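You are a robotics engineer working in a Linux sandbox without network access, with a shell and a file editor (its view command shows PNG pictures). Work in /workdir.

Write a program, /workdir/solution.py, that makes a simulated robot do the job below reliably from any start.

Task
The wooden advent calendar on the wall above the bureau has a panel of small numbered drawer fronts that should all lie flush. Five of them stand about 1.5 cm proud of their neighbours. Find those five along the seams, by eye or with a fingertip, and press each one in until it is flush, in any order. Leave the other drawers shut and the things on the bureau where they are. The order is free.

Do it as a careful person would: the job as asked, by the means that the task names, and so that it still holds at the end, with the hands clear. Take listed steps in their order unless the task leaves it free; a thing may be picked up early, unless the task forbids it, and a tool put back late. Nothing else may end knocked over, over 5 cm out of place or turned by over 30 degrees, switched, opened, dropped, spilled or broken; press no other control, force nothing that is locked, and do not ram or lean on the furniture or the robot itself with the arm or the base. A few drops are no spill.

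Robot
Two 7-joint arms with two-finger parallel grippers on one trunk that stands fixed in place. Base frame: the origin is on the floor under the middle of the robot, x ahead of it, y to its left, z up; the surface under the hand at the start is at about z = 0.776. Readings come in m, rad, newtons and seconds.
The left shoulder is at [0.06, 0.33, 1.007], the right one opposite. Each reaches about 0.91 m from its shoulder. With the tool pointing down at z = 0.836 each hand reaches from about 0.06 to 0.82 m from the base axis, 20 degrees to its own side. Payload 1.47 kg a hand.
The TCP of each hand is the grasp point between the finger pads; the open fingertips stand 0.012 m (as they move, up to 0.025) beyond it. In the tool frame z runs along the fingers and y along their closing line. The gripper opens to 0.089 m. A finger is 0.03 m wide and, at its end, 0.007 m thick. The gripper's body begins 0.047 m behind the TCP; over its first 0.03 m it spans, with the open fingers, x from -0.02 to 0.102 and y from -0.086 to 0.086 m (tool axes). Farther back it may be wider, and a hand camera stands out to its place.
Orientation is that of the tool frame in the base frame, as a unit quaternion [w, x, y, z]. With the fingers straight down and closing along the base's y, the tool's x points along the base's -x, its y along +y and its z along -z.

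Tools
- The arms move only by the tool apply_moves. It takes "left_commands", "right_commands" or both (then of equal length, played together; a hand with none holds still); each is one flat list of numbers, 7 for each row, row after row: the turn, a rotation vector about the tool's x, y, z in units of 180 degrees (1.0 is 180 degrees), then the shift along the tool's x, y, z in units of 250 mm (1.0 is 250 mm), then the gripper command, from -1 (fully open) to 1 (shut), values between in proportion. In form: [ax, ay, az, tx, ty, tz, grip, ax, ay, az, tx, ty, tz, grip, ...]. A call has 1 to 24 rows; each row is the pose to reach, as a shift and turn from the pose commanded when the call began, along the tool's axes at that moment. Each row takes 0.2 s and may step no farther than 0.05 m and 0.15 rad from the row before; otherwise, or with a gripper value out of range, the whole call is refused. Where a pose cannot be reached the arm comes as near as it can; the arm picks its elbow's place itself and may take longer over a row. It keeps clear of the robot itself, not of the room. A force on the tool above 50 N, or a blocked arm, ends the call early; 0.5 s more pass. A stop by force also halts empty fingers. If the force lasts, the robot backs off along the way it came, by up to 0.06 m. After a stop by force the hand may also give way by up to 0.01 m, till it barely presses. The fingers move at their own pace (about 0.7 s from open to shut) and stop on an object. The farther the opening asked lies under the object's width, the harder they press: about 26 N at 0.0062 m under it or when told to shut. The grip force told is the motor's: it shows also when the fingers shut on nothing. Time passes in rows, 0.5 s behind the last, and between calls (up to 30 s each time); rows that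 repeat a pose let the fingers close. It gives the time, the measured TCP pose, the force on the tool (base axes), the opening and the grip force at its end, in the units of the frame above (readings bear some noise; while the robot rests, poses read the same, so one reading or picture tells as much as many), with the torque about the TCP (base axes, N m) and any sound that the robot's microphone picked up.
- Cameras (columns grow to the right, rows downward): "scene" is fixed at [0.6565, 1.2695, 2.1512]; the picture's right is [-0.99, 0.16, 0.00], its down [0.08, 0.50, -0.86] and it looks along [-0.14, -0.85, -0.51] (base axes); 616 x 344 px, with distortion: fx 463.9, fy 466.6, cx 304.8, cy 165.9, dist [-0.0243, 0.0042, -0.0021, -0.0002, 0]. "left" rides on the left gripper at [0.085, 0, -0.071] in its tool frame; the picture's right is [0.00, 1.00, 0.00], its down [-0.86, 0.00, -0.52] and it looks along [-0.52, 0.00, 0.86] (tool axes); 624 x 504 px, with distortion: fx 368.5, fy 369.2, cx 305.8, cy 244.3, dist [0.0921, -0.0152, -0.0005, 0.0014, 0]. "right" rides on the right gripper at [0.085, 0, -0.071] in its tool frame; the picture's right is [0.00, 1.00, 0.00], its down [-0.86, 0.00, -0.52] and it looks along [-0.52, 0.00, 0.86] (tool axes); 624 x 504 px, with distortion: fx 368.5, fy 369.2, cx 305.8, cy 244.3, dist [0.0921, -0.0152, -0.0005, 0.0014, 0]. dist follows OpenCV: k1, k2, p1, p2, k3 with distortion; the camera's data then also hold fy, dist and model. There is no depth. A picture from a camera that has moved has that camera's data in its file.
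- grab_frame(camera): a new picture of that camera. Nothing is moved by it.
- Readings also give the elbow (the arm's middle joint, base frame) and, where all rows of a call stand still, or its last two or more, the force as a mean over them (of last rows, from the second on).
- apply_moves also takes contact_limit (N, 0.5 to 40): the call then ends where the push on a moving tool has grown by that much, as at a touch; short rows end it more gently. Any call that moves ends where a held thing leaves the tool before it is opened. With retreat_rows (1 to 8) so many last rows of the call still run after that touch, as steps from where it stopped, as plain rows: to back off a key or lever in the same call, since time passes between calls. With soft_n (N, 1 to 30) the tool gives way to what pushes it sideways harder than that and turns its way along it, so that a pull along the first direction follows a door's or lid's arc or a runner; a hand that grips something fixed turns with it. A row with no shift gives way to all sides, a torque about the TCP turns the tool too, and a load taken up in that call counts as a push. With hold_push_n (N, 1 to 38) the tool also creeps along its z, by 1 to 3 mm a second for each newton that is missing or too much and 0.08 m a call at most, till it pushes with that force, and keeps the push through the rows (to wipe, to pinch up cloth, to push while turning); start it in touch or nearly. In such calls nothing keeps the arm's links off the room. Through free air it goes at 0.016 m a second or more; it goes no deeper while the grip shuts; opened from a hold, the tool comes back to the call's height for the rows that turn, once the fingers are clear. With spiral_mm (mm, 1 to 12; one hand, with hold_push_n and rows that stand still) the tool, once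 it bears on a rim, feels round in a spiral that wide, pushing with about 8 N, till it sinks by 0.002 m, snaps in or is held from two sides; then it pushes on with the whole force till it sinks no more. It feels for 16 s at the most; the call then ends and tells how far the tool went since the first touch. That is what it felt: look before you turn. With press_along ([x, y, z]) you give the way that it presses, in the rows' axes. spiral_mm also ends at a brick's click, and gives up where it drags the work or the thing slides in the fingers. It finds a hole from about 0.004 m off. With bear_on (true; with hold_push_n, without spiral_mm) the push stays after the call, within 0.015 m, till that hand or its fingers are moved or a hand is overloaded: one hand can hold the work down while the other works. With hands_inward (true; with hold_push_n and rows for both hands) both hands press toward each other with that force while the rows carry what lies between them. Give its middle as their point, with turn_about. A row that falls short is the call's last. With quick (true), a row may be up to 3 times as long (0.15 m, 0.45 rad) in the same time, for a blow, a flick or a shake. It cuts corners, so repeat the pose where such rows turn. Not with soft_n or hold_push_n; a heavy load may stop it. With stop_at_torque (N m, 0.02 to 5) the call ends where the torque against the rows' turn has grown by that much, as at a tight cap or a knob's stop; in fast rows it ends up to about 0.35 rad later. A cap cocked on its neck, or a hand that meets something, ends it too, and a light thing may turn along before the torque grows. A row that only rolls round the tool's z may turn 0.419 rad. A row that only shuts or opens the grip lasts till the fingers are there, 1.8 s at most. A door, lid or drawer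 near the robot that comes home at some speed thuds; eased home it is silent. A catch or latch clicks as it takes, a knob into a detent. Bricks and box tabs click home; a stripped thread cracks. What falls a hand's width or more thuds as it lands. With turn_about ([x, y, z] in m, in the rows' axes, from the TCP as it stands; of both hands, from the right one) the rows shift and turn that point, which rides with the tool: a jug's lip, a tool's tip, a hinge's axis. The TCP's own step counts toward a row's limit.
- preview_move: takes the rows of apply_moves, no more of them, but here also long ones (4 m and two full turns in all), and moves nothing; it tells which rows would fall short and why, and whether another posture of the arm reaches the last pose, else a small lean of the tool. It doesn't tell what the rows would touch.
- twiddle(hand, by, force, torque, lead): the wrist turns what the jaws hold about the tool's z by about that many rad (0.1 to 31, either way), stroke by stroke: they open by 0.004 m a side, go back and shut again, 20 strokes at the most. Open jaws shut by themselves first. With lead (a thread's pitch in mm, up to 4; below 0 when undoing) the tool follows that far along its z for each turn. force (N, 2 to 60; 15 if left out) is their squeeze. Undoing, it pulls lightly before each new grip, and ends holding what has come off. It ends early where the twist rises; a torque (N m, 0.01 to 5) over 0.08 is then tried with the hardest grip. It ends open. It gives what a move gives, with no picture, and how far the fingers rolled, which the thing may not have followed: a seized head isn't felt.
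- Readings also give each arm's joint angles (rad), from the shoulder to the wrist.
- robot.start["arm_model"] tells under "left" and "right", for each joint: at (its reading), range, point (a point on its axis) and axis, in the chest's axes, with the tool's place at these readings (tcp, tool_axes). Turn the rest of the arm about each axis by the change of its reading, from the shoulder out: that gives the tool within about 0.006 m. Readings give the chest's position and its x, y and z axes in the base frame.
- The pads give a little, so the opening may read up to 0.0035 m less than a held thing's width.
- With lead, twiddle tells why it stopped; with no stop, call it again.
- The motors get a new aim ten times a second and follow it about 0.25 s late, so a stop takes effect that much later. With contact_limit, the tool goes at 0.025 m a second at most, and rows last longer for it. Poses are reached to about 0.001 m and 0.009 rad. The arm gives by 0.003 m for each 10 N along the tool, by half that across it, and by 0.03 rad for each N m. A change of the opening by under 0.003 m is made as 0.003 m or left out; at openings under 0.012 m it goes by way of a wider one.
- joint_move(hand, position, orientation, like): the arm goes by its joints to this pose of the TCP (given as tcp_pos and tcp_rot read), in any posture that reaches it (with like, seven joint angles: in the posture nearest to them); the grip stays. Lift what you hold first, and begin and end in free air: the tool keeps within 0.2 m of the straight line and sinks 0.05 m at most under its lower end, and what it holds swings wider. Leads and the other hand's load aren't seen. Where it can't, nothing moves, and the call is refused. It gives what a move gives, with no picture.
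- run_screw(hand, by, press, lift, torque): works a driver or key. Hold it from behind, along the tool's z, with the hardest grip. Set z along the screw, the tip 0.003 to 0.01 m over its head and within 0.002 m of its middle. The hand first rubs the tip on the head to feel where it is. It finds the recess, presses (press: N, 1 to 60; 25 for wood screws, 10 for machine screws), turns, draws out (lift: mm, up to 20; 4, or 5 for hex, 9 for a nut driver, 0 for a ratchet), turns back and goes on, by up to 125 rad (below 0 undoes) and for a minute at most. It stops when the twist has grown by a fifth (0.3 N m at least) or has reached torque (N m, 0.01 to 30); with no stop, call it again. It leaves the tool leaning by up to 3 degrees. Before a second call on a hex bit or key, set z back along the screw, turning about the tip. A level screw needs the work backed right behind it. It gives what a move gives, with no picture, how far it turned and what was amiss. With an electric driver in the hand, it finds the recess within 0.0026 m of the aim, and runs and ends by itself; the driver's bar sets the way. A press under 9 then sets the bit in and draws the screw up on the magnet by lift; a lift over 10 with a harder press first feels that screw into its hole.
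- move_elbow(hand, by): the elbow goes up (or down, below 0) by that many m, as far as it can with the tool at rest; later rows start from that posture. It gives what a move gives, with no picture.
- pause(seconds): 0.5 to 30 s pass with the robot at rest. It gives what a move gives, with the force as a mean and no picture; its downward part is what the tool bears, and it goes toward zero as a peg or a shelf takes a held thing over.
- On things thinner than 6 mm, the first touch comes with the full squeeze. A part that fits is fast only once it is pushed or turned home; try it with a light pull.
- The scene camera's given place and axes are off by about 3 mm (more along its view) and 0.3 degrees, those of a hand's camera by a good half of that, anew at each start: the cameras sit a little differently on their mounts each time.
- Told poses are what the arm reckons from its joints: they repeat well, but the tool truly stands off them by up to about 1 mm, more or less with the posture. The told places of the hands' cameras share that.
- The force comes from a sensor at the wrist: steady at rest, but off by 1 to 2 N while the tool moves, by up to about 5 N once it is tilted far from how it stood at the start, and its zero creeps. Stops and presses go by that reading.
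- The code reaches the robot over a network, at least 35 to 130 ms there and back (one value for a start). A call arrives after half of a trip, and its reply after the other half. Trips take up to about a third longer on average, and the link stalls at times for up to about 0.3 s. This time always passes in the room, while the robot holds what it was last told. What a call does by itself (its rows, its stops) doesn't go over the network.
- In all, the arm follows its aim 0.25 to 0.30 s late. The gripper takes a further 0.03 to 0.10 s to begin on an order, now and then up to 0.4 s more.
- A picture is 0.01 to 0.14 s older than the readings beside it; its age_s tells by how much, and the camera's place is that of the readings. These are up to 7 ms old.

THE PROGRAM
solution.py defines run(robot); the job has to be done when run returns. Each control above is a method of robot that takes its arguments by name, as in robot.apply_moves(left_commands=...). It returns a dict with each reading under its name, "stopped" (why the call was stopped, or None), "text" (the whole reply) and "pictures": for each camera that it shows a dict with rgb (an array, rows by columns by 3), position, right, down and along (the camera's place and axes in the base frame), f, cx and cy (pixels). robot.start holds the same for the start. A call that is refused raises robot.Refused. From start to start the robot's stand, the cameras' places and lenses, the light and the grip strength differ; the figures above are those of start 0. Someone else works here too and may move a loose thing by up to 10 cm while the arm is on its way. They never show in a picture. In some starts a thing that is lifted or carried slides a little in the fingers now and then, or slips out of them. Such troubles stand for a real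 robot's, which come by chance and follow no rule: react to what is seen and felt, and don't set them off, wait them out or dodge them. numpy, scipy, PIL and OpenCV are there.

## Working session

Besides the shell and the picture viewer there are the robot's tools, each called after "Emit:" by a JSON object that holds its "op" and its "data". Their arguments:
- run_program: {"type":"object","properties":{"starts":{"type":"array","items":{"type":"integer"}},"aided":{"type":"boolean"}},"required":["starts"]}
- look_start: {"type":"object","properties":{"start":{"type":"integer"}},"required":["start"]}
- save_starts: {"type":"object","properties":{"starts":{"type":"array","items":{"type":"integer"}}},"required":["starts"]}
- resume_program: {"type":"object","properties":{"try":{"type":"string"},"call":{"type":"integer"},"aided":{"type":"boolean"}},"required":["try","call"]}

Start 0 reads:
time_s: 0.0
left_tcp_pos: [0.3273, 0.3301, 1.2298]
left_tcp_rot: [0.0, 0.0, 1.0, 0.003]
left_wrist_force: [0.0, 0.0, 0.0]
left_moment: [0.0, 0.0, 0.0]
left_gripper_width: 0.0887
left_finger_force: 0.1
left_joint angles: [-1.126, -0.728, 0.52, 1.724, 0.375, 2.042, 2.597]
left_elbow: [0.0141, 0.1739, 1.2558]
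right_tcp_pos: [0.1522, -0.6094, 1.3335]
right_tcp_rot: [-0.001, 0.0, 1.0, -0.001]
right_wrist_force: [0.0, 0.0, 0.0]
right_moment: [0.0, 0.0, 0.0]
right_gripper_width: 0.0887
right_finger_force: 0.0
right_joint angles: [-0.894, -0.185, -0.258, 1.068, -0.063, 2.251, 1.953]
right_elbow: [0.047, -0.3349, 1.304]
chest position: [0.0001, 0.0, 1.0071]
chest axes: [[1.0, -0.0003, 0.0], [0.0003, 1.0, 0.0], [0.0, 0.0, 1.0]]
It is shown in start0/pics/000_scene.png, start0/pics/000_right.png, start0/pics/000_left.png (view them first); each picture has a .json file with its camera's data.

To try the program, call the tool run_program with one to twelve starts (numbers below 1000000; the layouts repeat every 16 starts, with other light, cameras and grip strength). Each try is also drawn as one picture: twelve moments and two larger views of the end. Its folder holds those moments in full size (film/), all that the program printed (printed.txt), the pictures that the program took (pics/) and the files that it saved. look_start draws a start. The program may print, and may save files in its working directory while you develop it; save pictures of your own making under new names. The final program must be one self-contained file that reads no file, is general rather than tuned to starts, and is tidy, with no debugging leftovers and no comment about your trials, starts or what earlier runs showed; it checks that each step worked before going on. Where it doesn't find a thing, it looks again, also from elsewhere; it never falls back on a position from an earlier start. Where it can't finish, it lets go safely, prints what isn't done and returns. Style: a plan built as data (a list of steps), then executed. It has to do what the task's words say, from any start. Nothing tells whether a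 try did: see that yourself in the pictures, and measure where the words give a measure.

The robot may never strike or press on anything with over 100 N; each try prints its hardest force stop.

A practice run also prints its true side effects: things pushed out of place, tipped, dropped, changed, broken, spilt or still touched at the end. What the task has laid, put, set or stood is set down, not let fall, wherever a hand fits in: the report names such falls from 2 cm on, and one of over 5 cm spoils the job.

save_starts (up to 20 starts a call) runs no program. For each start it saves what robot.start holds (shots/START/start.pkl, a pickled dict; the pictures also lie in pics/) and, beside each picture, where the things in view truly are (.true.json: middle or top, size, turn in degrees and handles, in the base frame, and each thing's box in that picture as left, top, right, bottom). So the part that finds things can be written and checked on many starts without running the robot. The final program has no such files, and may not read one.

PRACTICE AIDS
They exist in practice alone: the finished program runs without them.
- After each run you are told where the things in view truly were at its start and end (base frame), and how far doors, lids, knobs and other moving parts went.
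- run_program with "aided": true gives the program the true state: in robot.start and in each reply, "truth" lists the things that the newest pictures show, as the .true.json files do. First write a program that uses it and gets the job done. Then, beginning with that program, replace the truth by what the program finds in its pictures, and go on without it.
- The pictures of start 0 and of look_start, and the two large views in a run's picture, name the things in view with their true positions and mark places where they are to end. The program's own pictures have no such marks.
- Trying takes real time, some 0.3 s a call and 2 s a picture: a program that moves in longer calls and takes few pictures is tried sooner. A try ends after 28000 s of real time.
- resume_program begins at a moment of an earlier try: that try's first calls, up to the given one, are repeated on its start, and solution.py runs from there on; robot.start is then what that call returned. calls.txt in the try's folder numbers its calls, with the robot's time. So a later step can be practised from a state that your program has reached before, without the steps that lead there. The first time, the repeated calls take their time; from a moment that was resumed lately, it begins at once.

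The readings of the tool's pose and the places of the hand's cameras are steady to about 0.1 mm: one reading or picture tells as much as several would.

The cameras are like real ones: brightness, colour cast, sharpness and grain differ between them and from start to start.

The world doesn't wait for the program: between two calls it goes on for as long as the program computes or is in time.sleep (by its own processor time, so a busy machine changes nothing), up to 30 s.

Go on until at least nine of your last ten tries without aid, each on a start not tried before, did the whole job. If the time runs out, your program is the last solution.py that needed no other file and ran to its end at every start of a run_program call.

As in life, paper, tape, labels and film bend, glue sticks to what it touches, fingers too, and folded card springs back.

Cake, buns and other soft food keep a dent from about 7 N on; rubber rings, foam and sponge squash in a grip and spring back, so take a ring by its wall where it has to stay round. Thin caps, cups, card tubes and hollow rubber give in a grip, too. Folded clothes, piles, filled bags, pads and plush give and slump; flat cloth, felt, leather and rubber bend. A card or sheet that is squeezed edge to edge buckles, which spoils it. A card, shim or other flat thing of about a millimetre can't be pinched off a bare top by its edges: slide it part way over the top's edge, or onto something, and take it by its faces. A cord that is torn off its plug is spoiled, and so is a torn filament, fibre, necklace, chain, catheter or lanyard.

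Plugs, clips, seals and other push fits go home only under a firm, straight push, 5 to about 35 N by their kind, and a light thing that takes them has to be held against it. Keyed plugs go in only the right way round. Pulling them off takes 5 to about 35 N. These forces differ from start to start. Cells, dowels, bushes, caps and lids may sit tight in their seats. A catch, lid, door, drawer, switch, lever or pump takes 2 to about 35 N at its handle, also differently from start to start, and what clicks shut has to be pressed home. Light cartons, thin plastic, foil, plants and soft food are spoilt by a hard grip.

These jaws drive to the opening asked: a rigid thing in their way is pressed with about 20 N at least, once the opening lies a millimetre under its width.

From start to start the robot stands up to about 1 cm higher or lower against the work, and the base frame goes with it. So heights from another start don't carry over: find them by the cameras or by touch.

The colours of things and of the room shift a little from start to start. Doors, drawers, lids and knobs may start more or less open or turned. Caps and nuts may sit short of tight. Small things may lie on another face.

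```bash
cd /workdir; ls -laR . | head -50; cat start0/pics/*.json
```

```text
.:
total 16
drwxr-xr-x  4 agent agent 4096 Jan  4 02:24 .
drwxr-xr-x 22 root  root  4096 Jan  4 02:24 ..
drwxr-xr-x  2 agent agent 4096 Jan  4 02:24 pics
drwxr-xr-x  3 agent agent 4096 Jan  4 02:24 start0

./pics:
total 8
drwxr-xr-x 2 agent agent 4096 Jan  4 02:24 .
drwxr-xr-x 4 agent agent 4096 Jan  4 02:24 ..

./start0:
total 12
drwxr-xr-x 3 agent agent 4096 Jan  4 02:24 .
drwxr-xr-x 4 agent agent 4096 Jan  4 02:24 ..
drwxr-xr-x 2 agent agent 4096 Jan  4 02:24 pics

./start0/pics:
total 1232
drwxr-xr-x 2 agent agent   4096 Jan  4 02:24 .
drwxr-xr-x 3 agent agent   4096 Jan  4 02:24 ..
-rw-r--r-- 1 agent agent    274 Jan  1  1970 000_left.json
-rw-r--r-- 1 agent agent 393661 Jan  1  1970 000_left.png
-rw-r--r-- 1 agent agent    277 Jan  1  1970 000_right.json
-rw-r--r-- 1 agent agent 516127 Jan  1  1970 000_right.png
-rw-r--r-- 1 agent agent    278 Jan  1  1970 000_scene.json
-rw-r--r-- 1 agent agent 322167 Jan  1  1970 000_scene.png
{"position": [0.2418, 0.3306, 1.3001], "right": [-0.0001, 1.0, 0.0045], "down": [0.8564, -0.0022, 0.5162], "along": [0.5162, 0.0038, -0.8564], "f": 368.5, "cx": 305.8, "cy": 244.3, "fy": 369.2, "dist": [0.0921, -0.0152, -0.0005, 0.0014, 0], "model": "radial", "age_s": 0.04}{"position": [0.0664, -0.6091, 1.4038], "right": [-0.0006, 1.0, -0.0016], "down": [0.8563, 0.0013, 0.5166], "along": [0.5166, -0.0011, -0.8563], "f": 368.5, "cx": 305.8, "cy": 244.3, "fy": 369.2, "dist": [0.0921, -0.0152, -0.0005, 0.0014, 0], "model": "radial", "age_s": 0.042}{"position": [0.6565, 1.2695, 2.1512], "right": [-0.9871, 0.1603, 0.0], "down": [0.0813, 0.5006, -0.8619], "along": [-0.1382, -0.8507, -0.5071], "f": 463.9, "cx": 304.8, "cy": 165.9, "fy": 466.6, "dist": [-0.0243, 0.0042,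 -0.0021, -0.0002, 0], "model": "radial", "age_s": 0.028}
```

View /workdir/start0/pics/000_scene.png

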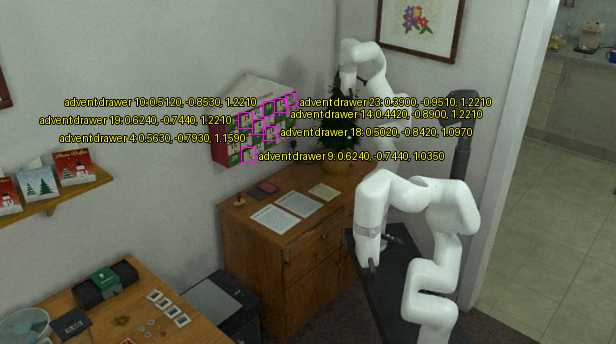

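View /workdir/start0/pics/000_right.png

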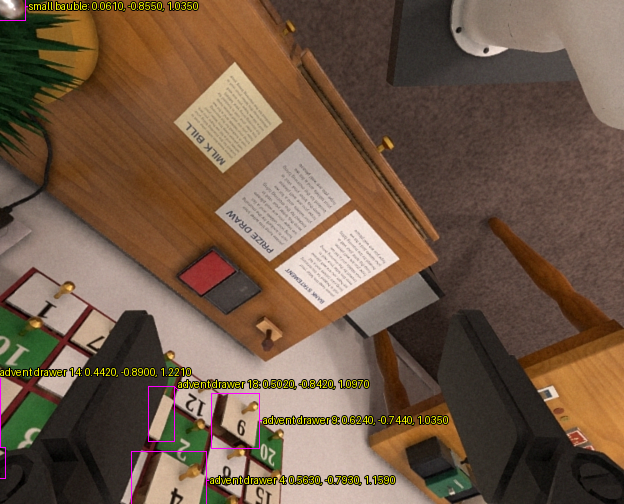

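View /workdir/start0/pics/000_left.png

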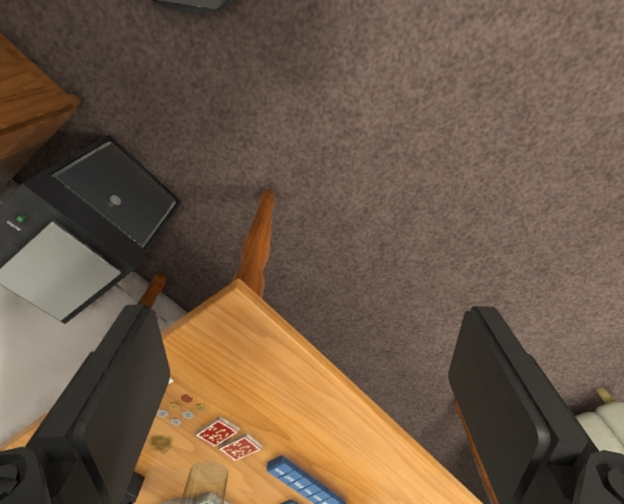

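Emit:
{"op": "save_starts", "data": {"starts": [0,1,2,3,4,5,6,7,8,9,10,11,12,13,14,15]}}

```text
shots/0: start.pkl, pics/000_scene.true.json, pics/000_right.true.json, pics/000_left.true.json
shots/1: start.pkl, pics/000_scene.true.json, pics/000_right.true.json, pics/000_left.true.json
shots/2: start.pkl, pics/000_scene.true.json, pics/000_right.true.json, pics/000_left.true.json
shots/3: start.pkl, pics/000_scene.true.json, pics/000_right.true.json, pics/000_left.true.json
shots/4: start.pkl, pics/000_scene.true.json, pics/000_right.true.json, pics/000_left.true.json
shots/5: start.pkl, pics/000_scene.true.json, pics/000_right.true.json, pics/000_left.true.json
shots/6: start.pkl, pics/000_scene.true.json, pics/000_right.true.json, pics/000_left.true.json
shots/7: start.pkl, pics/000_scene.true.json, pics/000_right.true.json, pics/000_left.true.json
shots/8: start.pkl, pics/000_scene.true.json, pics/000_right.true.json, pics/000_left.true.json
shots/9: start.pkl, pics/000_scene.true.json, pics/000_right.true.json, pics/000_left.true.json
shots/10: start.pkl, pics/000_scene.true.json, pics/000_right.true.json, pics/000_left.true.json
shots/11: start.pkl, pics/000_scene.true.json, pics/000_right.true.json, pics/000_left.true.json
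shots/12: start.pkl, pics/000_scene.true.json, pics/000_right.true.json, pics/000_left.true.json
shots/13: start.pkl, pics/000_scene.true.json, pics/000_right.true.json, pics/000_left.true.json
shots/14: start.pkl, pics/000_scene.true.json, pics/000_right.true.json, pics/000_left.true.json
shots/15: start.pkl, pics/000_scene.true.json, pics/000_right.true.json, pics/000_left.true.json
```

```bash
cd /workdir; ls shots/0/pics; cat shots/0/pics/000_scene.true.json; echo; cat shots/0/pics/000_right.true.json; echo; python3 -c "
import pickle
d=pickle.load(open('shots/0/start.pkl','rb'))
for k,v in d.items():
    if k!='pictures': print(k,v)
    else:
        for c,p in v.items(): print(c,{a:(b if a!='rgb' else b.shape) for a,b in p.items()})
"
python3 -c "
from PIL import Image
for c in ['scene','right','left']:
    ims=[Image.open(f'shots/{i}/pics/000_{c}.png') for i in range(16)]
    print([i.size for i in ims])
    W=max(i.size[0] for i in ims);H=max(i.size[1] for i in ims)
    M=Image.new('RGB',(W*4,H*4))
    for i,m in enumerate(ims): M.paste(m,(i%4*W,i//4*H))
    M.save(f'pics/all_{c}.png')
"; nproc; python3 -c "import cv2,scipy,numpy;print(cv2.__version__,scipy.__version__,numpy.__version__)"
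```

```text
000_left.json
000_left.png
000_left.true.json
000_right.json
000_right.png
000_right.true.json
000_scene.json
000_scene.png
000_scene.true.json
{"time_s": 0.0, "things": [{"name": "advent drawer 9", "centre": [0.624, -0.744, 1.035], "handles": [[0.581, -0.691, 1.038]], "moves": "slides", "axis": [-0.63, 0.78, 0.0], "now": 0.015, "shut_open": [0.0, 0.09], "box": [241, 147, 255, 162]}, {"name": "advent drawer 18", "centre": [0.502, -0.842, 1.097], "handles": [[0.46, -0.788, 1.1]], "moves": "slides", "axis": [-0.63, 0.78, 0.0], "now": 0.015, "shut_open": [0.0, 0.09], "box": [263, 126, 277, 140]}, {"name": "advent drawer 4", "centre": [0.563, -0.793, 1.159], "handles": [[0.52, -0.74, 1.162]], "moves": "slides", "axis": [-0.63, 0.78, 0.0], "now": 0.015, "shut_open": [0.0, 0.09], "box": [252, 119, 265, 134]}, {"name": "advent drawer 14", "centre": [0.442, -0.89, 1.221], "handles": [[0.399, -0.837, 1.224]], "moves": "slides", "axis": [-0.63, 0.78, 0.0], "now": 0.015, "shut_open": [0.0, 0.09], "box": [274, 98, 287, 112]}, {"name": "advent drawer 19", "centre": [0.624, -0.744, 1.221], "handles": [[0.581, -0.691, 1.224]], "moves": "slides", "axis": [-0.63, 0.78, 0.0], "now": 0.015, "shut_open": [0.0, 0.09], "box": [238, 112, 252, 128]}, {"name": "small bauble", "centre": [0.061, -0.855, 1.035], "size": [0.022, 0.022, 0.044], "yaw": 99.0, "tilt": 0, "foot_top_z": [1.013, 1.057]}, {"name": "advent drawer 23", "centre": [0.39, -0.951, 1.221], "handles": [[0.348, -0.898, 1.224]], "moves": "slides", "axis": [-0.63, 0.78, 0.0], "now": 0.0, "shut_open": [0.0, 0.09], "box": [285, 93, 296, 106]}, {"name": "advent drawer 10", "centre": [0.512, -0.853, 1.221], "handles": [[0.469, -0.8, 1.224]], "moves": "slides", "axis": [-0.63, 0.78, 0.0], "now": 0.0, "shut_open": [0.0, 0.09],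 "box": [263, 101, 274, 116]}]}
{"time_s": 0.0, "things": [{"name": "advent drawer 9", "centre": [0.624, -0.744, 1.035], "handles": [[0.581, -0.691, 1.038]], "moves": "slides", "axis": [-0.63, 0.78, 0.0], "now": 0.015, "shut_open": [0.0, 0.09], "box": [211, 393, 259, 448]}, {"name": "advent drawer 18", "centre": [0.502, -0.842, 1.097], "handles": [[0.46, -0.788, 1.1]], "moves": "slides", "axis": [-0.63, 0.78, 0.0], "now": 0.015, "shut_open": [0.0, 0.09], "box": [148, 386, 174, 441]}, {"name": "advent drawer 4", "centre": [0.563, -0.793, 1.159], "handles": [[0.52, -0.74, 1.162]], "moves": "slides", "axis": [-0.63, 0.78, 0.0], "now": 0.015, "shut_open": [0.0, 0.09], "box": [131, 451, 206, 510]}, {"name": "advent drawer 14", "centre": [0.442, -0.89, 1.221], "handles": [[0.399, -0.837, 1.224]], "moves": "slides", "axis": [-0.63, 0.78, 0.0], "now": 0.015, "shut_open": [0.0, 0.09], "box": [-30, 447, 5, 478]}, {"name": "advent drawer 19", "centre": [0.624, -0.744, 1.221], "handles": [[0.581, -0.691, 1.224]], "moves": "slides", "axis": [-0.63, 0.78, 0.0], "now": 0.015, "shut_open": [0.0, 0.09]}, {"name": "small bauble", "centre": [0.061, -0.855, 1.035], "size": [0.022, 0.022, 0.044], "yaw": 99.0, "tilt": 0, "foot_top_z": [1.013, 1.057], "box": [-30, -17, 25, 20]}, {"name": "advent drawer 23", "centre": [0.39, -0.951, 1.221], "handles": [[0.348, -0.898, 1.224]], "moves": "slides", "axis": [-0.63, 0.78, 0.0], "now": 0.0, "shut_open": [0.0, 0.09]}, {"name": "advent drawer 10", "centre": [0.512, -0.853, 1.221], "handles": [[0.469, -0.8, 1.224]], "moves": "slides", "axis": [-0.63, 0.78, 0.0], "now": 0.0, "shut_open": [0.0, 0.09]}]}
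stopped None
text time_s: 0.0
left_tcp_pos: [0.3273, 0.3301, 1.2298]
left_tcp_rot: [0.0, 0.0, 1.0, 0.003]
left_wrist_force: [0.0, 0.0, 0.0]
left_moment: [0.0, 0.0, 0.0]
left_gripper_width: 0.0887
left_finger_force: 0.1
left_joint angles: [-1.126, -0.728, 0.52, 1.724, 0.375, 2.042, 2.597]
left_elbow: [0.0141, 0.1739, 1.2558]
right_tcp_pos: [0.1522, -0.6094, 1.3335]
right_tcp_rot: [-0.001, 0.0, 1.0, -0.001]
right_wrist_force: [0.0, 0.0, 0.0]
right_moment: [0.0, 0.0, 0.0]
right_gripper_width: 0.0887
right_finger_force: 0.0
right_joint angles: [-0.894, -0.185, -0.258, 1.068, -0.063, 2.251, 1.953]
right_elbow: [0.047, -0.3349, 1.304]
chest position: [0.0001, 0.0, 1.0071]
chest axes: [[1.0, -0.0003, 0.0], [0.0003, 1.0, 0.0], [0.0, 0.0, 1.0]]
time_s 0.0
left_tcp_pos [0.3273, 0.3301, 1.2298]
left_tcp_rot [0.0, 0.0, 1.0, 0.003]
left_wrist_force [0.0, 0.0, 0.0]
left_moment [0.0, 0.0, 0.0]
left_gripper_width 0.0887
left_finger_force 0.1
left_joint angles [-1.126, -0.728, 0.52, 1.724, 0.375, 2.042, 2.597]
left_elbow [0.0141, 0.1739, 1.2558]
right_tcp_pos [0.1522, -0.6094, 1.3335]
right_tcp_rot [-0.001, 0.0, 1.0, -0.001]
right_wrist_force [0.0, 0.0, 0.0]
right_moment [0.0, 0.0, 0.0]
right_gripper_width 0.0887
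right_finger_force 0.0
right_joint angles [-0.894, -0.185, -0.258, 1.068, -0.063, 2.251, 1.953]
right_elbow [0.047, -0.3349, 1.304]
chest position [0.0001, 0.0, 1.0071]
chest axes [[1.0, -0.0003, 0.0], [0.0003, 1.0, 0.0], [0.0, 0.0, 1.0]]
scene {'position': array([0.6565, 1.2695, 2.1512]), 'right': array([-0.9871,  0.1603,  0.    ]), 'down': array([ 0.0813,  0.5006, -0.8619]), 'along': array([-0.1382, -0.8507, -0.5071]), 'f': 463.9, 'cx': 304.8, 'cy': 165.9, 'fy': 466.6, 'dist': array([-0.0243,  0.0042, -0.0021, -0.0002,  0.    ]), 'model': 'radial', 'age_s': 0.028, 'rgb': (344, 616, 3)}
right {'position': array([ 0.0664, -0.6091,  1.4038]), 'right': array([-6.0e-04,  1.0e+00, -1.6e-03]), 'down': array([0.8563, 0.0013, 0.5166]), 'along': array([ 0.5166, -0.0011, -0.8563]), 'f': 368.5, 'cx': 305.8, 'cy': 244.3, 'fy': 369.2, 'dist': array([ 0.0921, -0.0152, -0.0005,  0.0014,  0.    ]), 'model': 'radial', 'age_s': 0.042, 'rgb': (504, 624, 3)}
left {'position': array([0.2418, 0.3306, 1.3001]), 'right': array([-1.0e-04,  1.0e+00,  4.5e-03]), 'down': array([ 0.8564, -0.0022,  0.5162]), 'along': array([ 0.5162,  0.0038, -0.8564]), 'f': 368.5, 'cx': 305.8, 'cy': 244.3, 'fy': 369.2, 'dist': array([ 0.0921, -0.0152, -0.0005,  0.0014,  0.    ]), 'model': 'radial', 'age_s': 0.04, 'rgb': (504, 624, 3)}
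arm_model {'left': {'at': [-1.12521, -0.72693, 0.51958, 1.72508, 0.37455, 2.04169, 2.59757], 'range': [[-3.05433, 3.05433], [-2.02458, 2.05949], [-3.05433, 3.05433], [-0.05236, 3.15905], [-3.05433, 3.05433], [-1.65806, 3.10669], [-3.05433, 3.05433]], 'point': [[0.06, 0.33, 0.0], [0.06, 0.33, 0.0], [-0.0239, 0.1543, 0.2189], [0.0143, 0.1738, 0.2492], [0.2623, 0.2895, 0.4692], [0.2623, 0.2895, 0.4692], [0.3273, 0.3293, 0.3724]], 'axis': [[0.0, 0.0, -1.0], [-0.9024, 0.4309, 0.0], [0.2864, 0.5997, -0.7472], [-0.6235, 0.7088, 0.33], [-0.7629, -0.4591, -0.4552], [-0.5176, 0.8556, 0.0045], [0.0008, -0.0048, 1.0]], 'slides': [False, False, False, False, False, False, False], 'tcp': [0.3271, 0.33, 0.2226], 'tool_axes': [[-1.0, 0.0, 0.0008], [0.0, 1.0, 0.0048], [-0.0008, 0.0048, -1.0]]}, 'right': {'at': [-0.89361, -0.18518, -0.25901, 1.06797, -0.06248, 2.25113, 1.9532], 'range': [[-3.05433, 3.05433], [-2.02458, 2.05949], [-3.05433, 3.05433], [-0.05236, 3.15905], [-3.05433, 3.05433], [-1.65806, 3.10669], [-3.05433, 3.05433]], 'point': [[0.06, -0.33, 0.0], [0.06, -0.33, 0.0], [0.0262, -0.2879, 0.288], [0.047, -0.3352, 0.2973], [0.1241, -0.5385, 0.5731], [0.1241, -0.5385, 0.5731], [0.1524, -0.6091, 0.4762]], 'axis': [[0.0, 0.0, 1.0], [0.7793, 0.6266, 0.0], [-0.1154, 0.1435, 0.9829], [0.9111, 0.4096, 0.0472], [0.2912, -0.7202, 0.6297], [0.9275, 0.3738, -0.0013], [-0.0009, -0.0013, -1.0]], 'slides': [False, False, False, False, False, False, False], 'tcp': [0.1523, -0.6093, 0.3264], 'tool_axes': [[-1.0, -0.0007, 0.0009], [-0.0007, 1.0, -0.0013], [-0.0009, -0.0013, -1.0]]}}
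[(616, 344), (616, 344), (616, 344), (616, 344), (616, 344), (616, 344), (616, 344), (616, 344), (616, 344), (616, 344), (616, 344), (616, 344), (616, 344), (616, 344), (616, 344), (616, 344)]
[(624, 504), (624, 504), (624, 504), (624, 504), (624, 504), (624, 504), (624, 504), (624, 504), (624, 504), (624, 504), (624, 504), (624, 504), (624, 504), (624, 504), (624, 504), (624, 504)]
[(624, 504), (624, 504), (624, 504), (624, 504), (624, 504), (624, 504), (624, 504), (624, 504), (624, 504), (624, 504), (624, 504), (624, 504), (624, 504), (624, 504), (624, 504), (624, 504)]
2
4.12.0 1.16.1 2.3.5
```

View /workdir/pics/all_scene.png

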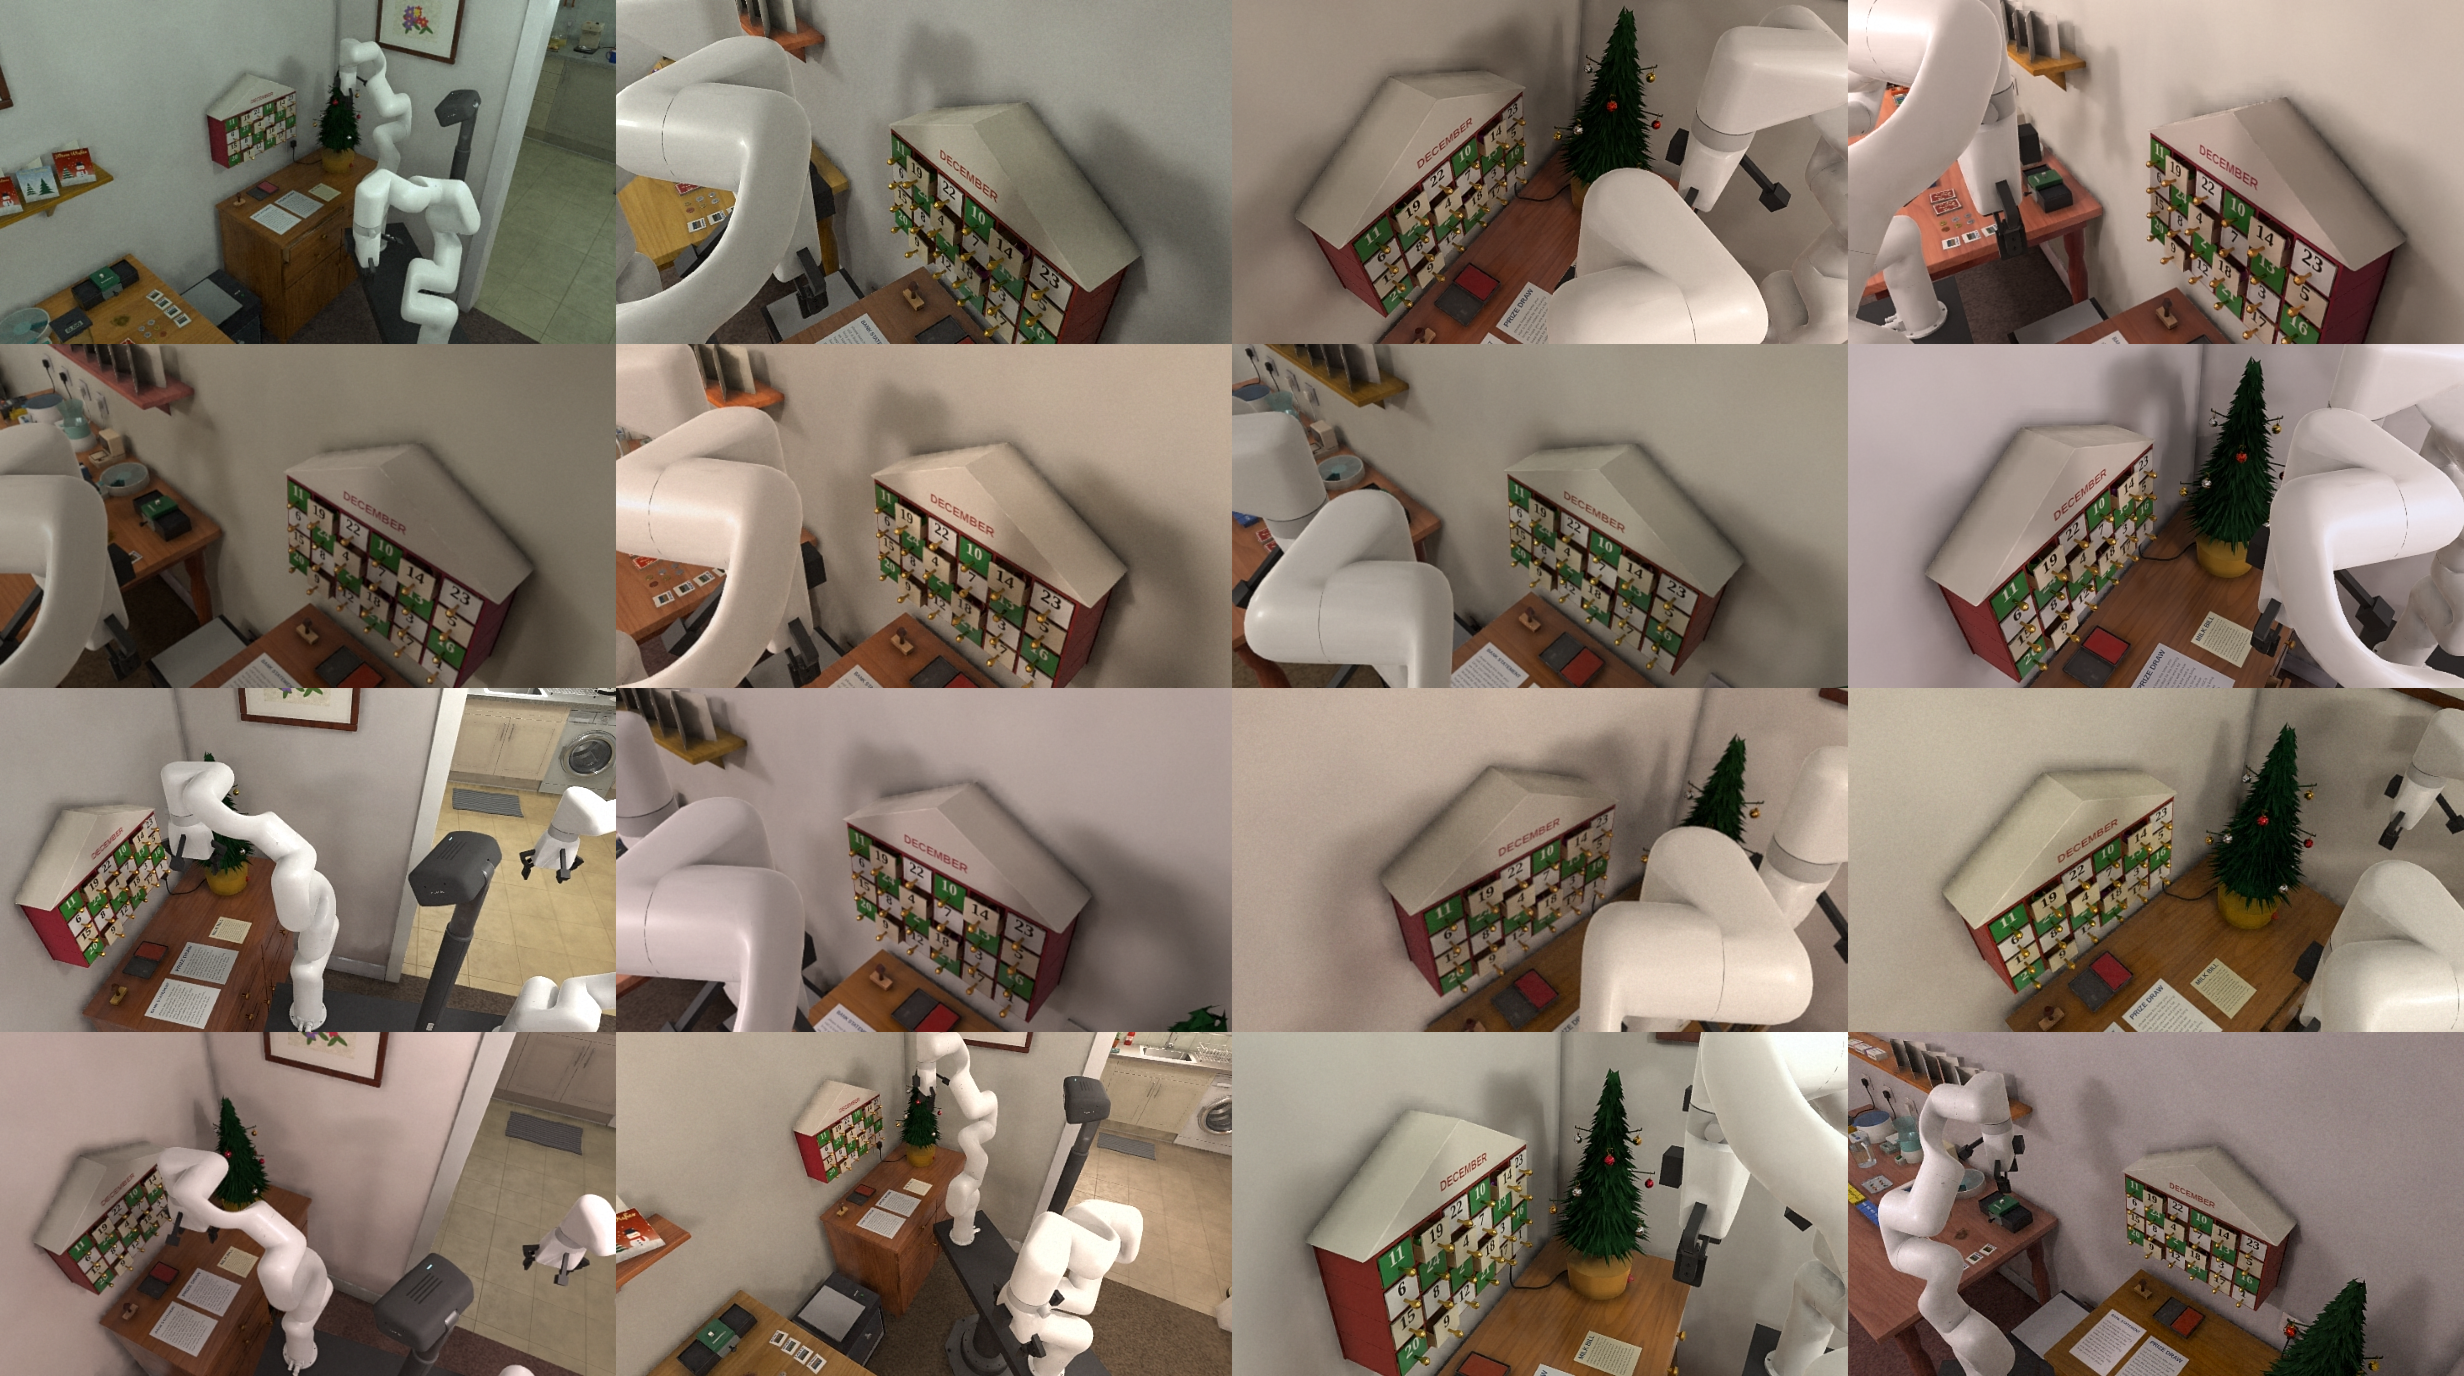

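```bash
cd /workdir; python3 -c "
import pickle,json,numpy as np
np.set_printoptions(precision=3,suppress=True)
for i in range(16):
    d=pickle.load(open(f'shots/{i}/start.pkl','rb'))
    T={}
    for c in ['scene','left','right']:
        for t in json.load(open(f'shots/{i}/pics/000_{c}.true.json'))['things']: T[t['name']]=t
    print('==',i,'L',d['left_tcp_pos'],d['left_tcp_rot'],'R',d['right_tcp_pos'],d['right_tcp_rot'],'chest',d['chest position'])
    print('   qL',d['left_joint angles'],'qR',d['right_joint angles'])
    p=d['pictures']['scene'];print('   cam',p['position'],p['along'],p['f'], 'hand f',d['pictures']['left']['f'],d['pictures']['right']['f'],d['pictures']['left']['dist'])
    print('   ',[(n.replace('advent drawer ',''),t.get('now')) for n,t in T.items()])
    t=T['advent drawer 4'];print('   d4',t['centre'],t['handles'],t['axis'], np.degrees(np.arctan2(-t['axis'][1],-t['axis'][0])).round())
"
```

```text
== 0 L [0.3273, 0.3301, 1.2298] [0.0, 0.0, 1.0, 0.003] R [0.1522, -0.6094, 1.3335] [-0.001, 0.0, 1.0, -0.001] chest [0.0001, 0.0, 1.0071]
   qL [-1.126, -0.728, 0.52, 1.724, 0.375, 2.042, 2.597] qR [-0.894, -0.185, -0.258, 1.068, -0.063, 2.251, 1.953]
   cam [0.656 1.27  2.151] [-0.138 -0.851 -0.507] 463.9 hand f 368.5 368.5 [ 0.092 -0.015 -0.001  0.001  0.   ]
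    [('9', 0.015), ('18', 0.015), ('4', 0.015), ('14', 0.015), ('19', 0.015), ('small bauble', None), ('23', 0.0), ('10', 0.0)]
   d4 [0.563, -0.793, 1.159] [[0.52, -0.74, 1.162]] [-0.63, 0.78, 0.0] -51.0
== 1 L [0.3085, 0.0869, 1.3383] [0.0, 0.0, 1.0, 0.0] R [0.2802, -0.1552, 1.3379] [0.001, 0.0, 1.0, 0.0] chest [-0.0001, -0.0, 1.007]
   qL [0.682, 0.072, 0.105, 0.752, -0.01, 2.318, -2.36] qR [0.881, -0.202, -0.145, 1.068, -0.04, 2.272, -2.429]
   cam [ 0.187 -0.535  1.766] [ 0.468  0.651 -0.598] 463.9 hand f 368.5 368.5 [ 0.092 -0.015 -0.001  0.001  0.   ]
    [('9', 0.015), ('18', 0.015), ('4', 0.015), ('14', 0.015), ('19', 0.015), ('foil-wrapped chocolate', None), ('11', 0.0), ('10', 0.0), ('6', 0.0), ('22', 0.0), ('24', 0.0), ('23', 0.0), ('7', 0.0), ('13', 0.0)]
   d4 [0.624, -0.06, 1.163] [[0.556, -0.058, 1.166]] [-1.0, 0.02, 0.0] -1.0
== 2 L [0.2948, 0.1235, 1.3431] [0.001, 0.003, 1.0, -0.001] R [0.2833, -0.1475, 1.3417] [0.0, -0.002, 1.0, 0.0] chest [0.0001, -0.0, 1.0069]
   qL [0.677, -0.065, 0.038, 0.901, 0.003, 2.302, -2.429] qR [0.639, -0.157, 0.035, 1.009, 0.007, 2.29, -2.468]
   cam [0.231 0.346 1.879] [ 0.388 -0.578 -0.718] 463.9 hand f 368.5 368.5 [ 0.092 -0.015 -0.001  0.001  0.   ]
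    [('9', 0.015), ('18', 0.015), ('4', 0.015), ('14', 0.015), ('19', 0.015), ('small bauble', None)]
   d4 [0.738, -0.031, 1.167] [[0.67, -0.031, 1.17]] [-1.0, 0.0, 0.0] -0.0
== 3 L [0.327, 0.3297, 1.2292] [0.0, 0.002, 1.0, 0.001] R [0.2303, -0.2233, 1.3422] [0.0, 0.001, 1.0, 0.0] chest [-0.0, 0.0003, 1.007]
   qL [1.051, -0.698, -0.496, 1.731, -0.349, 2.025, -2.644] qR [0.937, -0.426, -0.166, 1.22, -0.096, 2.339, -2.421]
   cam [ 0.163 -0.711  1.683] [ 0.435  0.757 -0.488] 463.9 hand f 368.5 368.5 [ 0.092 -0.015 -0.001  0.001  0.   ]
    [('9', 0.015), ('18', 0.015), ('4', 0.015), ('14', 0.015), ('19', 0.015), ('foil-wrapped chocolate', None), ('10', 0.0), ('22', 0.0), ('7', 0.0)]
   d4 [0.62, -0.162, 1.167] [[0.552, -0.165, 1.17]] [-1.0, -0.04, 0.0] 2.0
== 4 L [0.3274, 0.3298, 1.2297] [0.001, 0.0, 1.0, 0.0] R [0.2579, -0.1899, 1.3327] [-0.001, 0.001, 1.0, -0.001] chest [-0.0, -0.0, 1.0069]
   qL [1.19, -0.75, -0.534, 1.721, -0.403, 2.061, -2.557] qR [0.953, -0.344, -0.183, 1.21, -0.082, 2.271, -2.414]
   cam [ 0.147 -0.61   1.806] [ 0.605  0.525 -0.599] 463.9 hand f 368.5 368.5 [ 0.092 -0.015 -0.001  0.001  0.   ]
    [('9', 0.015), ('18', 0.015), ('4', 0.015), ('14', 0.015), ('19', 0.015)]
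   d4 [0.758, -0.233, 1.158] [[0.691, -0.226, 1.161]] [-0.99, 0.12, 0.0] -7.0
== 5 L [0.2973, 0.1181, 1.3376] [0.0, 0.0, 1.0, 0.0] R [0.2922, -0.1303, 1.3379] [0.001, 0.0, 1.0, 0.001] chest [-0.0001, 0.0001, 1.0069]
   qL [0.67, -0.07, 0.051, 0.932, 0.005, 2.278, -2.417] qR [0.658, -0.113, 0.042, 0.983, 0.007, 2.272, -2.438]
   cam [ 0.206 -0.496  1.775] [ 0.497  0.64  -0.586] 463.9 hand f 368.5 368.5 [ 0.092 -0.015 -0.001  0.001  0.   ]
    [('9', 0.015), ('18', 0.015), ('4', 0.015), ('14', 0.015), ('19', 0.015), ('foil-wrapped chocolate', None), ('11', 0.0), ('small bauble', None), ('6', 0.0), ('22', 0.0), ('24', 0.0), ('10', 0.0), ('7', 0.0)]
   d4 [0.674, 0.005, 1.163] [[0.606, -0.002, 1.166]] [-1.0, -0.1, 0.0] 6.0
== 6 L [0.3043, 0.0987, 1.3385] [-0.002, -0.001, 1.0, -0.001] R [0.3043, -0.1004, 1.3383] [-0.001, 0.0, 1.0, 0.0] chest [-0.0001, 0.0002, 1.0072]
   qL [0.492, 0.017, 0.272, 0.826, -0.002, 2.302, -2.379] qR [0.695, 0.007, 0.059, 0.838, 0.0, 2.299, -2.386]
   cam [ 0.197 -0.408  1.859] [ 0.55   0.53  -0.645] 463.9 hand f 368.5 368.5 [ 0.092 -0.015 -0.001  0.001  0.   ]
    [('9', 0.015), ('18', 0.015), ('4', 0.015), ('14', 0.015), ('19', 0.015), ('small bauble', None)]
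   d4 [0.773, 0.011, 1.163] [[0.705, 0.012, 1.167]] [-1.0, 0.01, 0.0] -1.0
== 7 L [0.2783, 0.1579, 1.3386] [-0.001, 0.0, 1.0, -0.001] R [0.3107, -0.079, 1.3397] [0.001, 0.0, 1.0, 0.001] chest [0.0001, 0.0001, 1.0071]
   qL [0.955, -0.209, -0.199, 1.068, -0.051, 2.279, -2.414] qR [0.724, 0.12, 0.079, 0.677, -0.012, 2.342, -2.347]
   cam [0.21  0.526 1.829] [ 0.433 -0.6   -0.672] 463.9 hand f 368.5 368.5 [ 0.092 -0.015 -0.001  0.001  0.   ]
    [('9', 0.015), ('18', 0.015), ('4', 0.015), ('14', 0.015), ('19', 0.015), ('small bauble', None), ('foil-wrapped chocolate', None), ('23', 0.0), ('10', 0.0), ('22', 0.0)]
   d4 [0.697, 0.145, 1.164] [[0.629, 0.14, 1.168]] [-1.0, -0.08, 0.0] 5.0
== 8 L [0.066, 0.6236, 1.343] [0.0, 0.0, 1.0, 0.0] R [0.3272, -0.3301, 1.2292] [0.0, 0.001, 1.0, -0.001] chest [0.0001, -0.0, 1.0068]
   qL [-1.377, -0.134, -0.134, 0.977, -0.024, 2.297, 1.616] qR [1.136, -0.73, -0.52, 1.726, -0.382, 2.046, -2.59]
   cam [-0.685  0.21   2.021] [ 0.775  0.137 -0.617] 406.9 hand f 368.5 368.5 [ 0.092 -0.015 -0.001  0.001  0.   ]
    [('9', 0.015), ('18', 0.015), ('4', 0.015), ('14', 0.015), ('19', 0.015), ('foil-wrapped chocolate', None), ('22', 0.0), ('10', 0.0), ('11', 0.0), ('24', 0.0), ('7', 0.0), ('6', 0.0), ('2', 0.0), ('8', 0.0)]
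   d4 [0.121, 0.975, 1.168] [[0.115, 0.907, 1.171]] [-0.08, -1.0, 0.0] 85.0
== 9 L [0.2978, 0.1186, 1.3355] [0.0, 0.0, 1.0, 0.0] R [0.2825, -0.1504, 1.3357] [0.0, -0.001, 1.0, -0.001] chest [0.0, 0.0, 1.0071]
   qL [0.614, -0.079, 0.098, 0.953, 0.009, 2.267, -2.423] qR [0.719, -0.192, -0.028, 1.072, -0.009, 2.262, -2.456]
   cam [ 0.18  -0.464  1.799] [ 0.582  0.552 -0.597] 463.9 hand f 368.5 368.5 [ 0.092 -0.015 -0.001  0.001  0.   ]
    [('9', 0.015), ('18', 0.015), ('4', 0.015), ('14', 0.015), ('19', 0.015), ('foil-wrapped chocolate', None), ('11', 0.0), ('22', 0.0), ('6', 0.0)]
   d4 [0.701, 0.007, 1.161] [[0.632, 0.004, 1.164]] [-1.0, -0.05, 0.0] 3.0
== 10 L [0.3033, 0.1023, 1.3406] [0.0, -0.001, 1.0, 0.0] R [0.2961, -0.1225, 1.3404] [0.0, 0.001, 1.0, 0.0] chest [0.0001, -0.0001, 1.0069]
   qL [0.564, 0.012, 0.192, 0.82, -0.003, 2.309, -2.386] qR [0.527, -0.07, 0.171, 0.918, 0.016, 2.292, -2.433]
   cam [0.178 0.362 1.841] [ 0.591 -0.471 -0.655] 463.9 hand f 368.5 368.5 [ 0.092 -0.015 -0.001  0.001  0.   ]
    [('9', 0.015), ('18', 0.015), ('4', 0.015), ('14', 0.015), ('19', 0.015), ('small bauble', None), ('foil-wrapped chocolate', None)]
   d4 [0.728, -0.002, 1.165] [[0.66, -0.004, 1.169]] [-1.0, -0.03, 0.0] 2.0
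== 11 L [0.2188, 0.2354, 1.3467] [0.001, -0.001, 1.0, -0.001] R [0.3277, -0.3292, 1.2298] [0.001, 0.0, 1.0, 0.002] chest [0.0, -0.0001, 1.007]
   qL [0.953, -0.45, -0.166, 1.21, -0.105, 2.372, -2.414] qR [-0.745, -0.613, 0.384, 1.742, 0.239, 1.967, 2.808]
   cam [0.192 0.572 1.937] [ 0.477 -0.49  -0.729] 463.9 hand f 368.5 368.5 [ 0.092 -0.015 -0.001  0.001  0.   ]
    [('9', 0.015), ('18', 0.015), ('4', 0.015), ('14', 0.015), ('19', 0.015), ('small bauble', None), ('christmas tree boughs', 0.0), ('framed picture', None), ('christmas tree dial', 0.0)]
   d4 [0.743, 0.253, 1.171] [[0.674, 0.254, 1.174]] [-1.0, 0.0, 0.0] -0.0
== 12 L [0.0659, 0.6235, 1.3361] [0.0, 0.0, 1.0, 0.001] R [0.327, -0.33, 1.2296] [0.0, 0.0, 1.0, -0.001] chest [0.0, 0.0001, 1.007]
   qL [-1.351, -0.169, -0.147, 1.045, -0.033, 2.262, 1.625] qR [1.136, -0.73, -0.52, 1.724, -0.382, 2.047, -2.59]
   cam [-0.468  0.129  2.2  ] [ 0.641  0.21  -0.738] 396.3 hand f 368.5 368.5 [ 0.092 -0.015 -0.001  0.001  0.   ]
    [('9', 0.015), ('18', 0.015), ('4', 0.015), ('14', 0.015), ('19', 0.015), ('foil-wrapped chocolate', None), ('22', 0.0), ('10', 0.0), ('11', 0.0), ('24', 0.0), ('7', 0.0)]
   d4 [0.124, 0.995, 1.16] [[0.116, 0.927, 1.164]] [-0.12, -0.99, 0.0] 83.0
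== 13 L [0.3272, 0.33, 1.2292] [0.0, 0.0, 1.0, 0.0] R [0.152, -0.6085, 1.346] [0.0, 0.001, 1.0, 0.001] chest [0.0, 0.0, 1.007]
   qL [-0.878, -0.648, 0.438, 1.738, 0.283, 1.988, 2.738] qR [-1.122, -0.117, -0.103, 0.944, -0.016, 2.316, 1.908]
   cam [0.625 0.536 1.888] [-0.275 -0.702 -0.657] 296.4 hand f 368.5 368.5 [ 0.092 -0.015 -0.001  0.001  0.   ]
    [('9', 0.015), ('18', 0.015), ('4', 0.015), ('14', 0.015), ('19', 0.015), ('23', 0.0), ('10', 0.0), ('13', 0.0), ('5', 0.0), ('7', 0.0), ('22', 0.0), ('3', 0.0), ('16', 0.0)]
   d4 [0.504, -0.775, 1.171] [[0.459, -0.723, 1.175]] [-0.65, 0.76, 0.0] -49.0
== 14 L [0.2554, 0.1937, 1.3384] [0.001, 0.0, 1.0, -0.001] R [0.3084, -0.0877, 1.3382] [0.0, 0.0, 1.0, 0.0] chest [-0.0001, -0.0, 1.007]
   qL [0.953, -0.339, -0.187, 1.178, -0.082, 2.292, -2.419] qR [0.737, 0.065, 0.042, 0.763, -0.003, 2.314, -2.365]
   cam [0.184 0.685 1.655] [ 0.46  -0.754 -0.468] 463.9 hand f 368.5 368.5 [ 0.092 -0.015 -0.001  0.001  0.   ]
    [('9', 0.015), ('18', 0.015), ('4', 0.015), ('14', 0.015), ('19', 0.015), ('small bauble', None), ('foil-wrapped chocolate', None), ('23', 0.0)]
   d4 [0.704, 0.152, 1.163] [[0.636, 0.145, 1.166]] [-1.0, -0.09, 0.0] 5.0
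== 15 L [0.152, 0.6086, 1.3282] [-0.001, -0.001, 1.0, -0.001] R [0.3273, -0.3296, 1.2296] [0.0, 0.0, 1.0, 0.0] chest [-0.0, -0.0002, 1.007]
   qL [-0.899, -0.206, -0.248, 1.11, -0.065, 2.232, 1.962] qR [0.911, -0.654, -0.45, 1.737, -0.295, 1.995, -2.721]
   cam [ 0.473 -0.408  2.033] [ 0.049  0.794 -0.606] 463.9 hand f 368.5 368.5 [ 0.092 -0.015 -0.001  0.001  0.   ]
    [('9', 0.015), ('18', 0.015), ('4', 0.015), ('14', 0.015), ('19', 0.015), ('11', 0.0), ('6', 0.0), ('foil-wrapped chocolate', None), ('15', 0.0)]
   d4 [0.623, 0.597, 1.153] [[0.578, 0.547, 1.156]] [-0.67, -0.74, 0.0] 48.0
```

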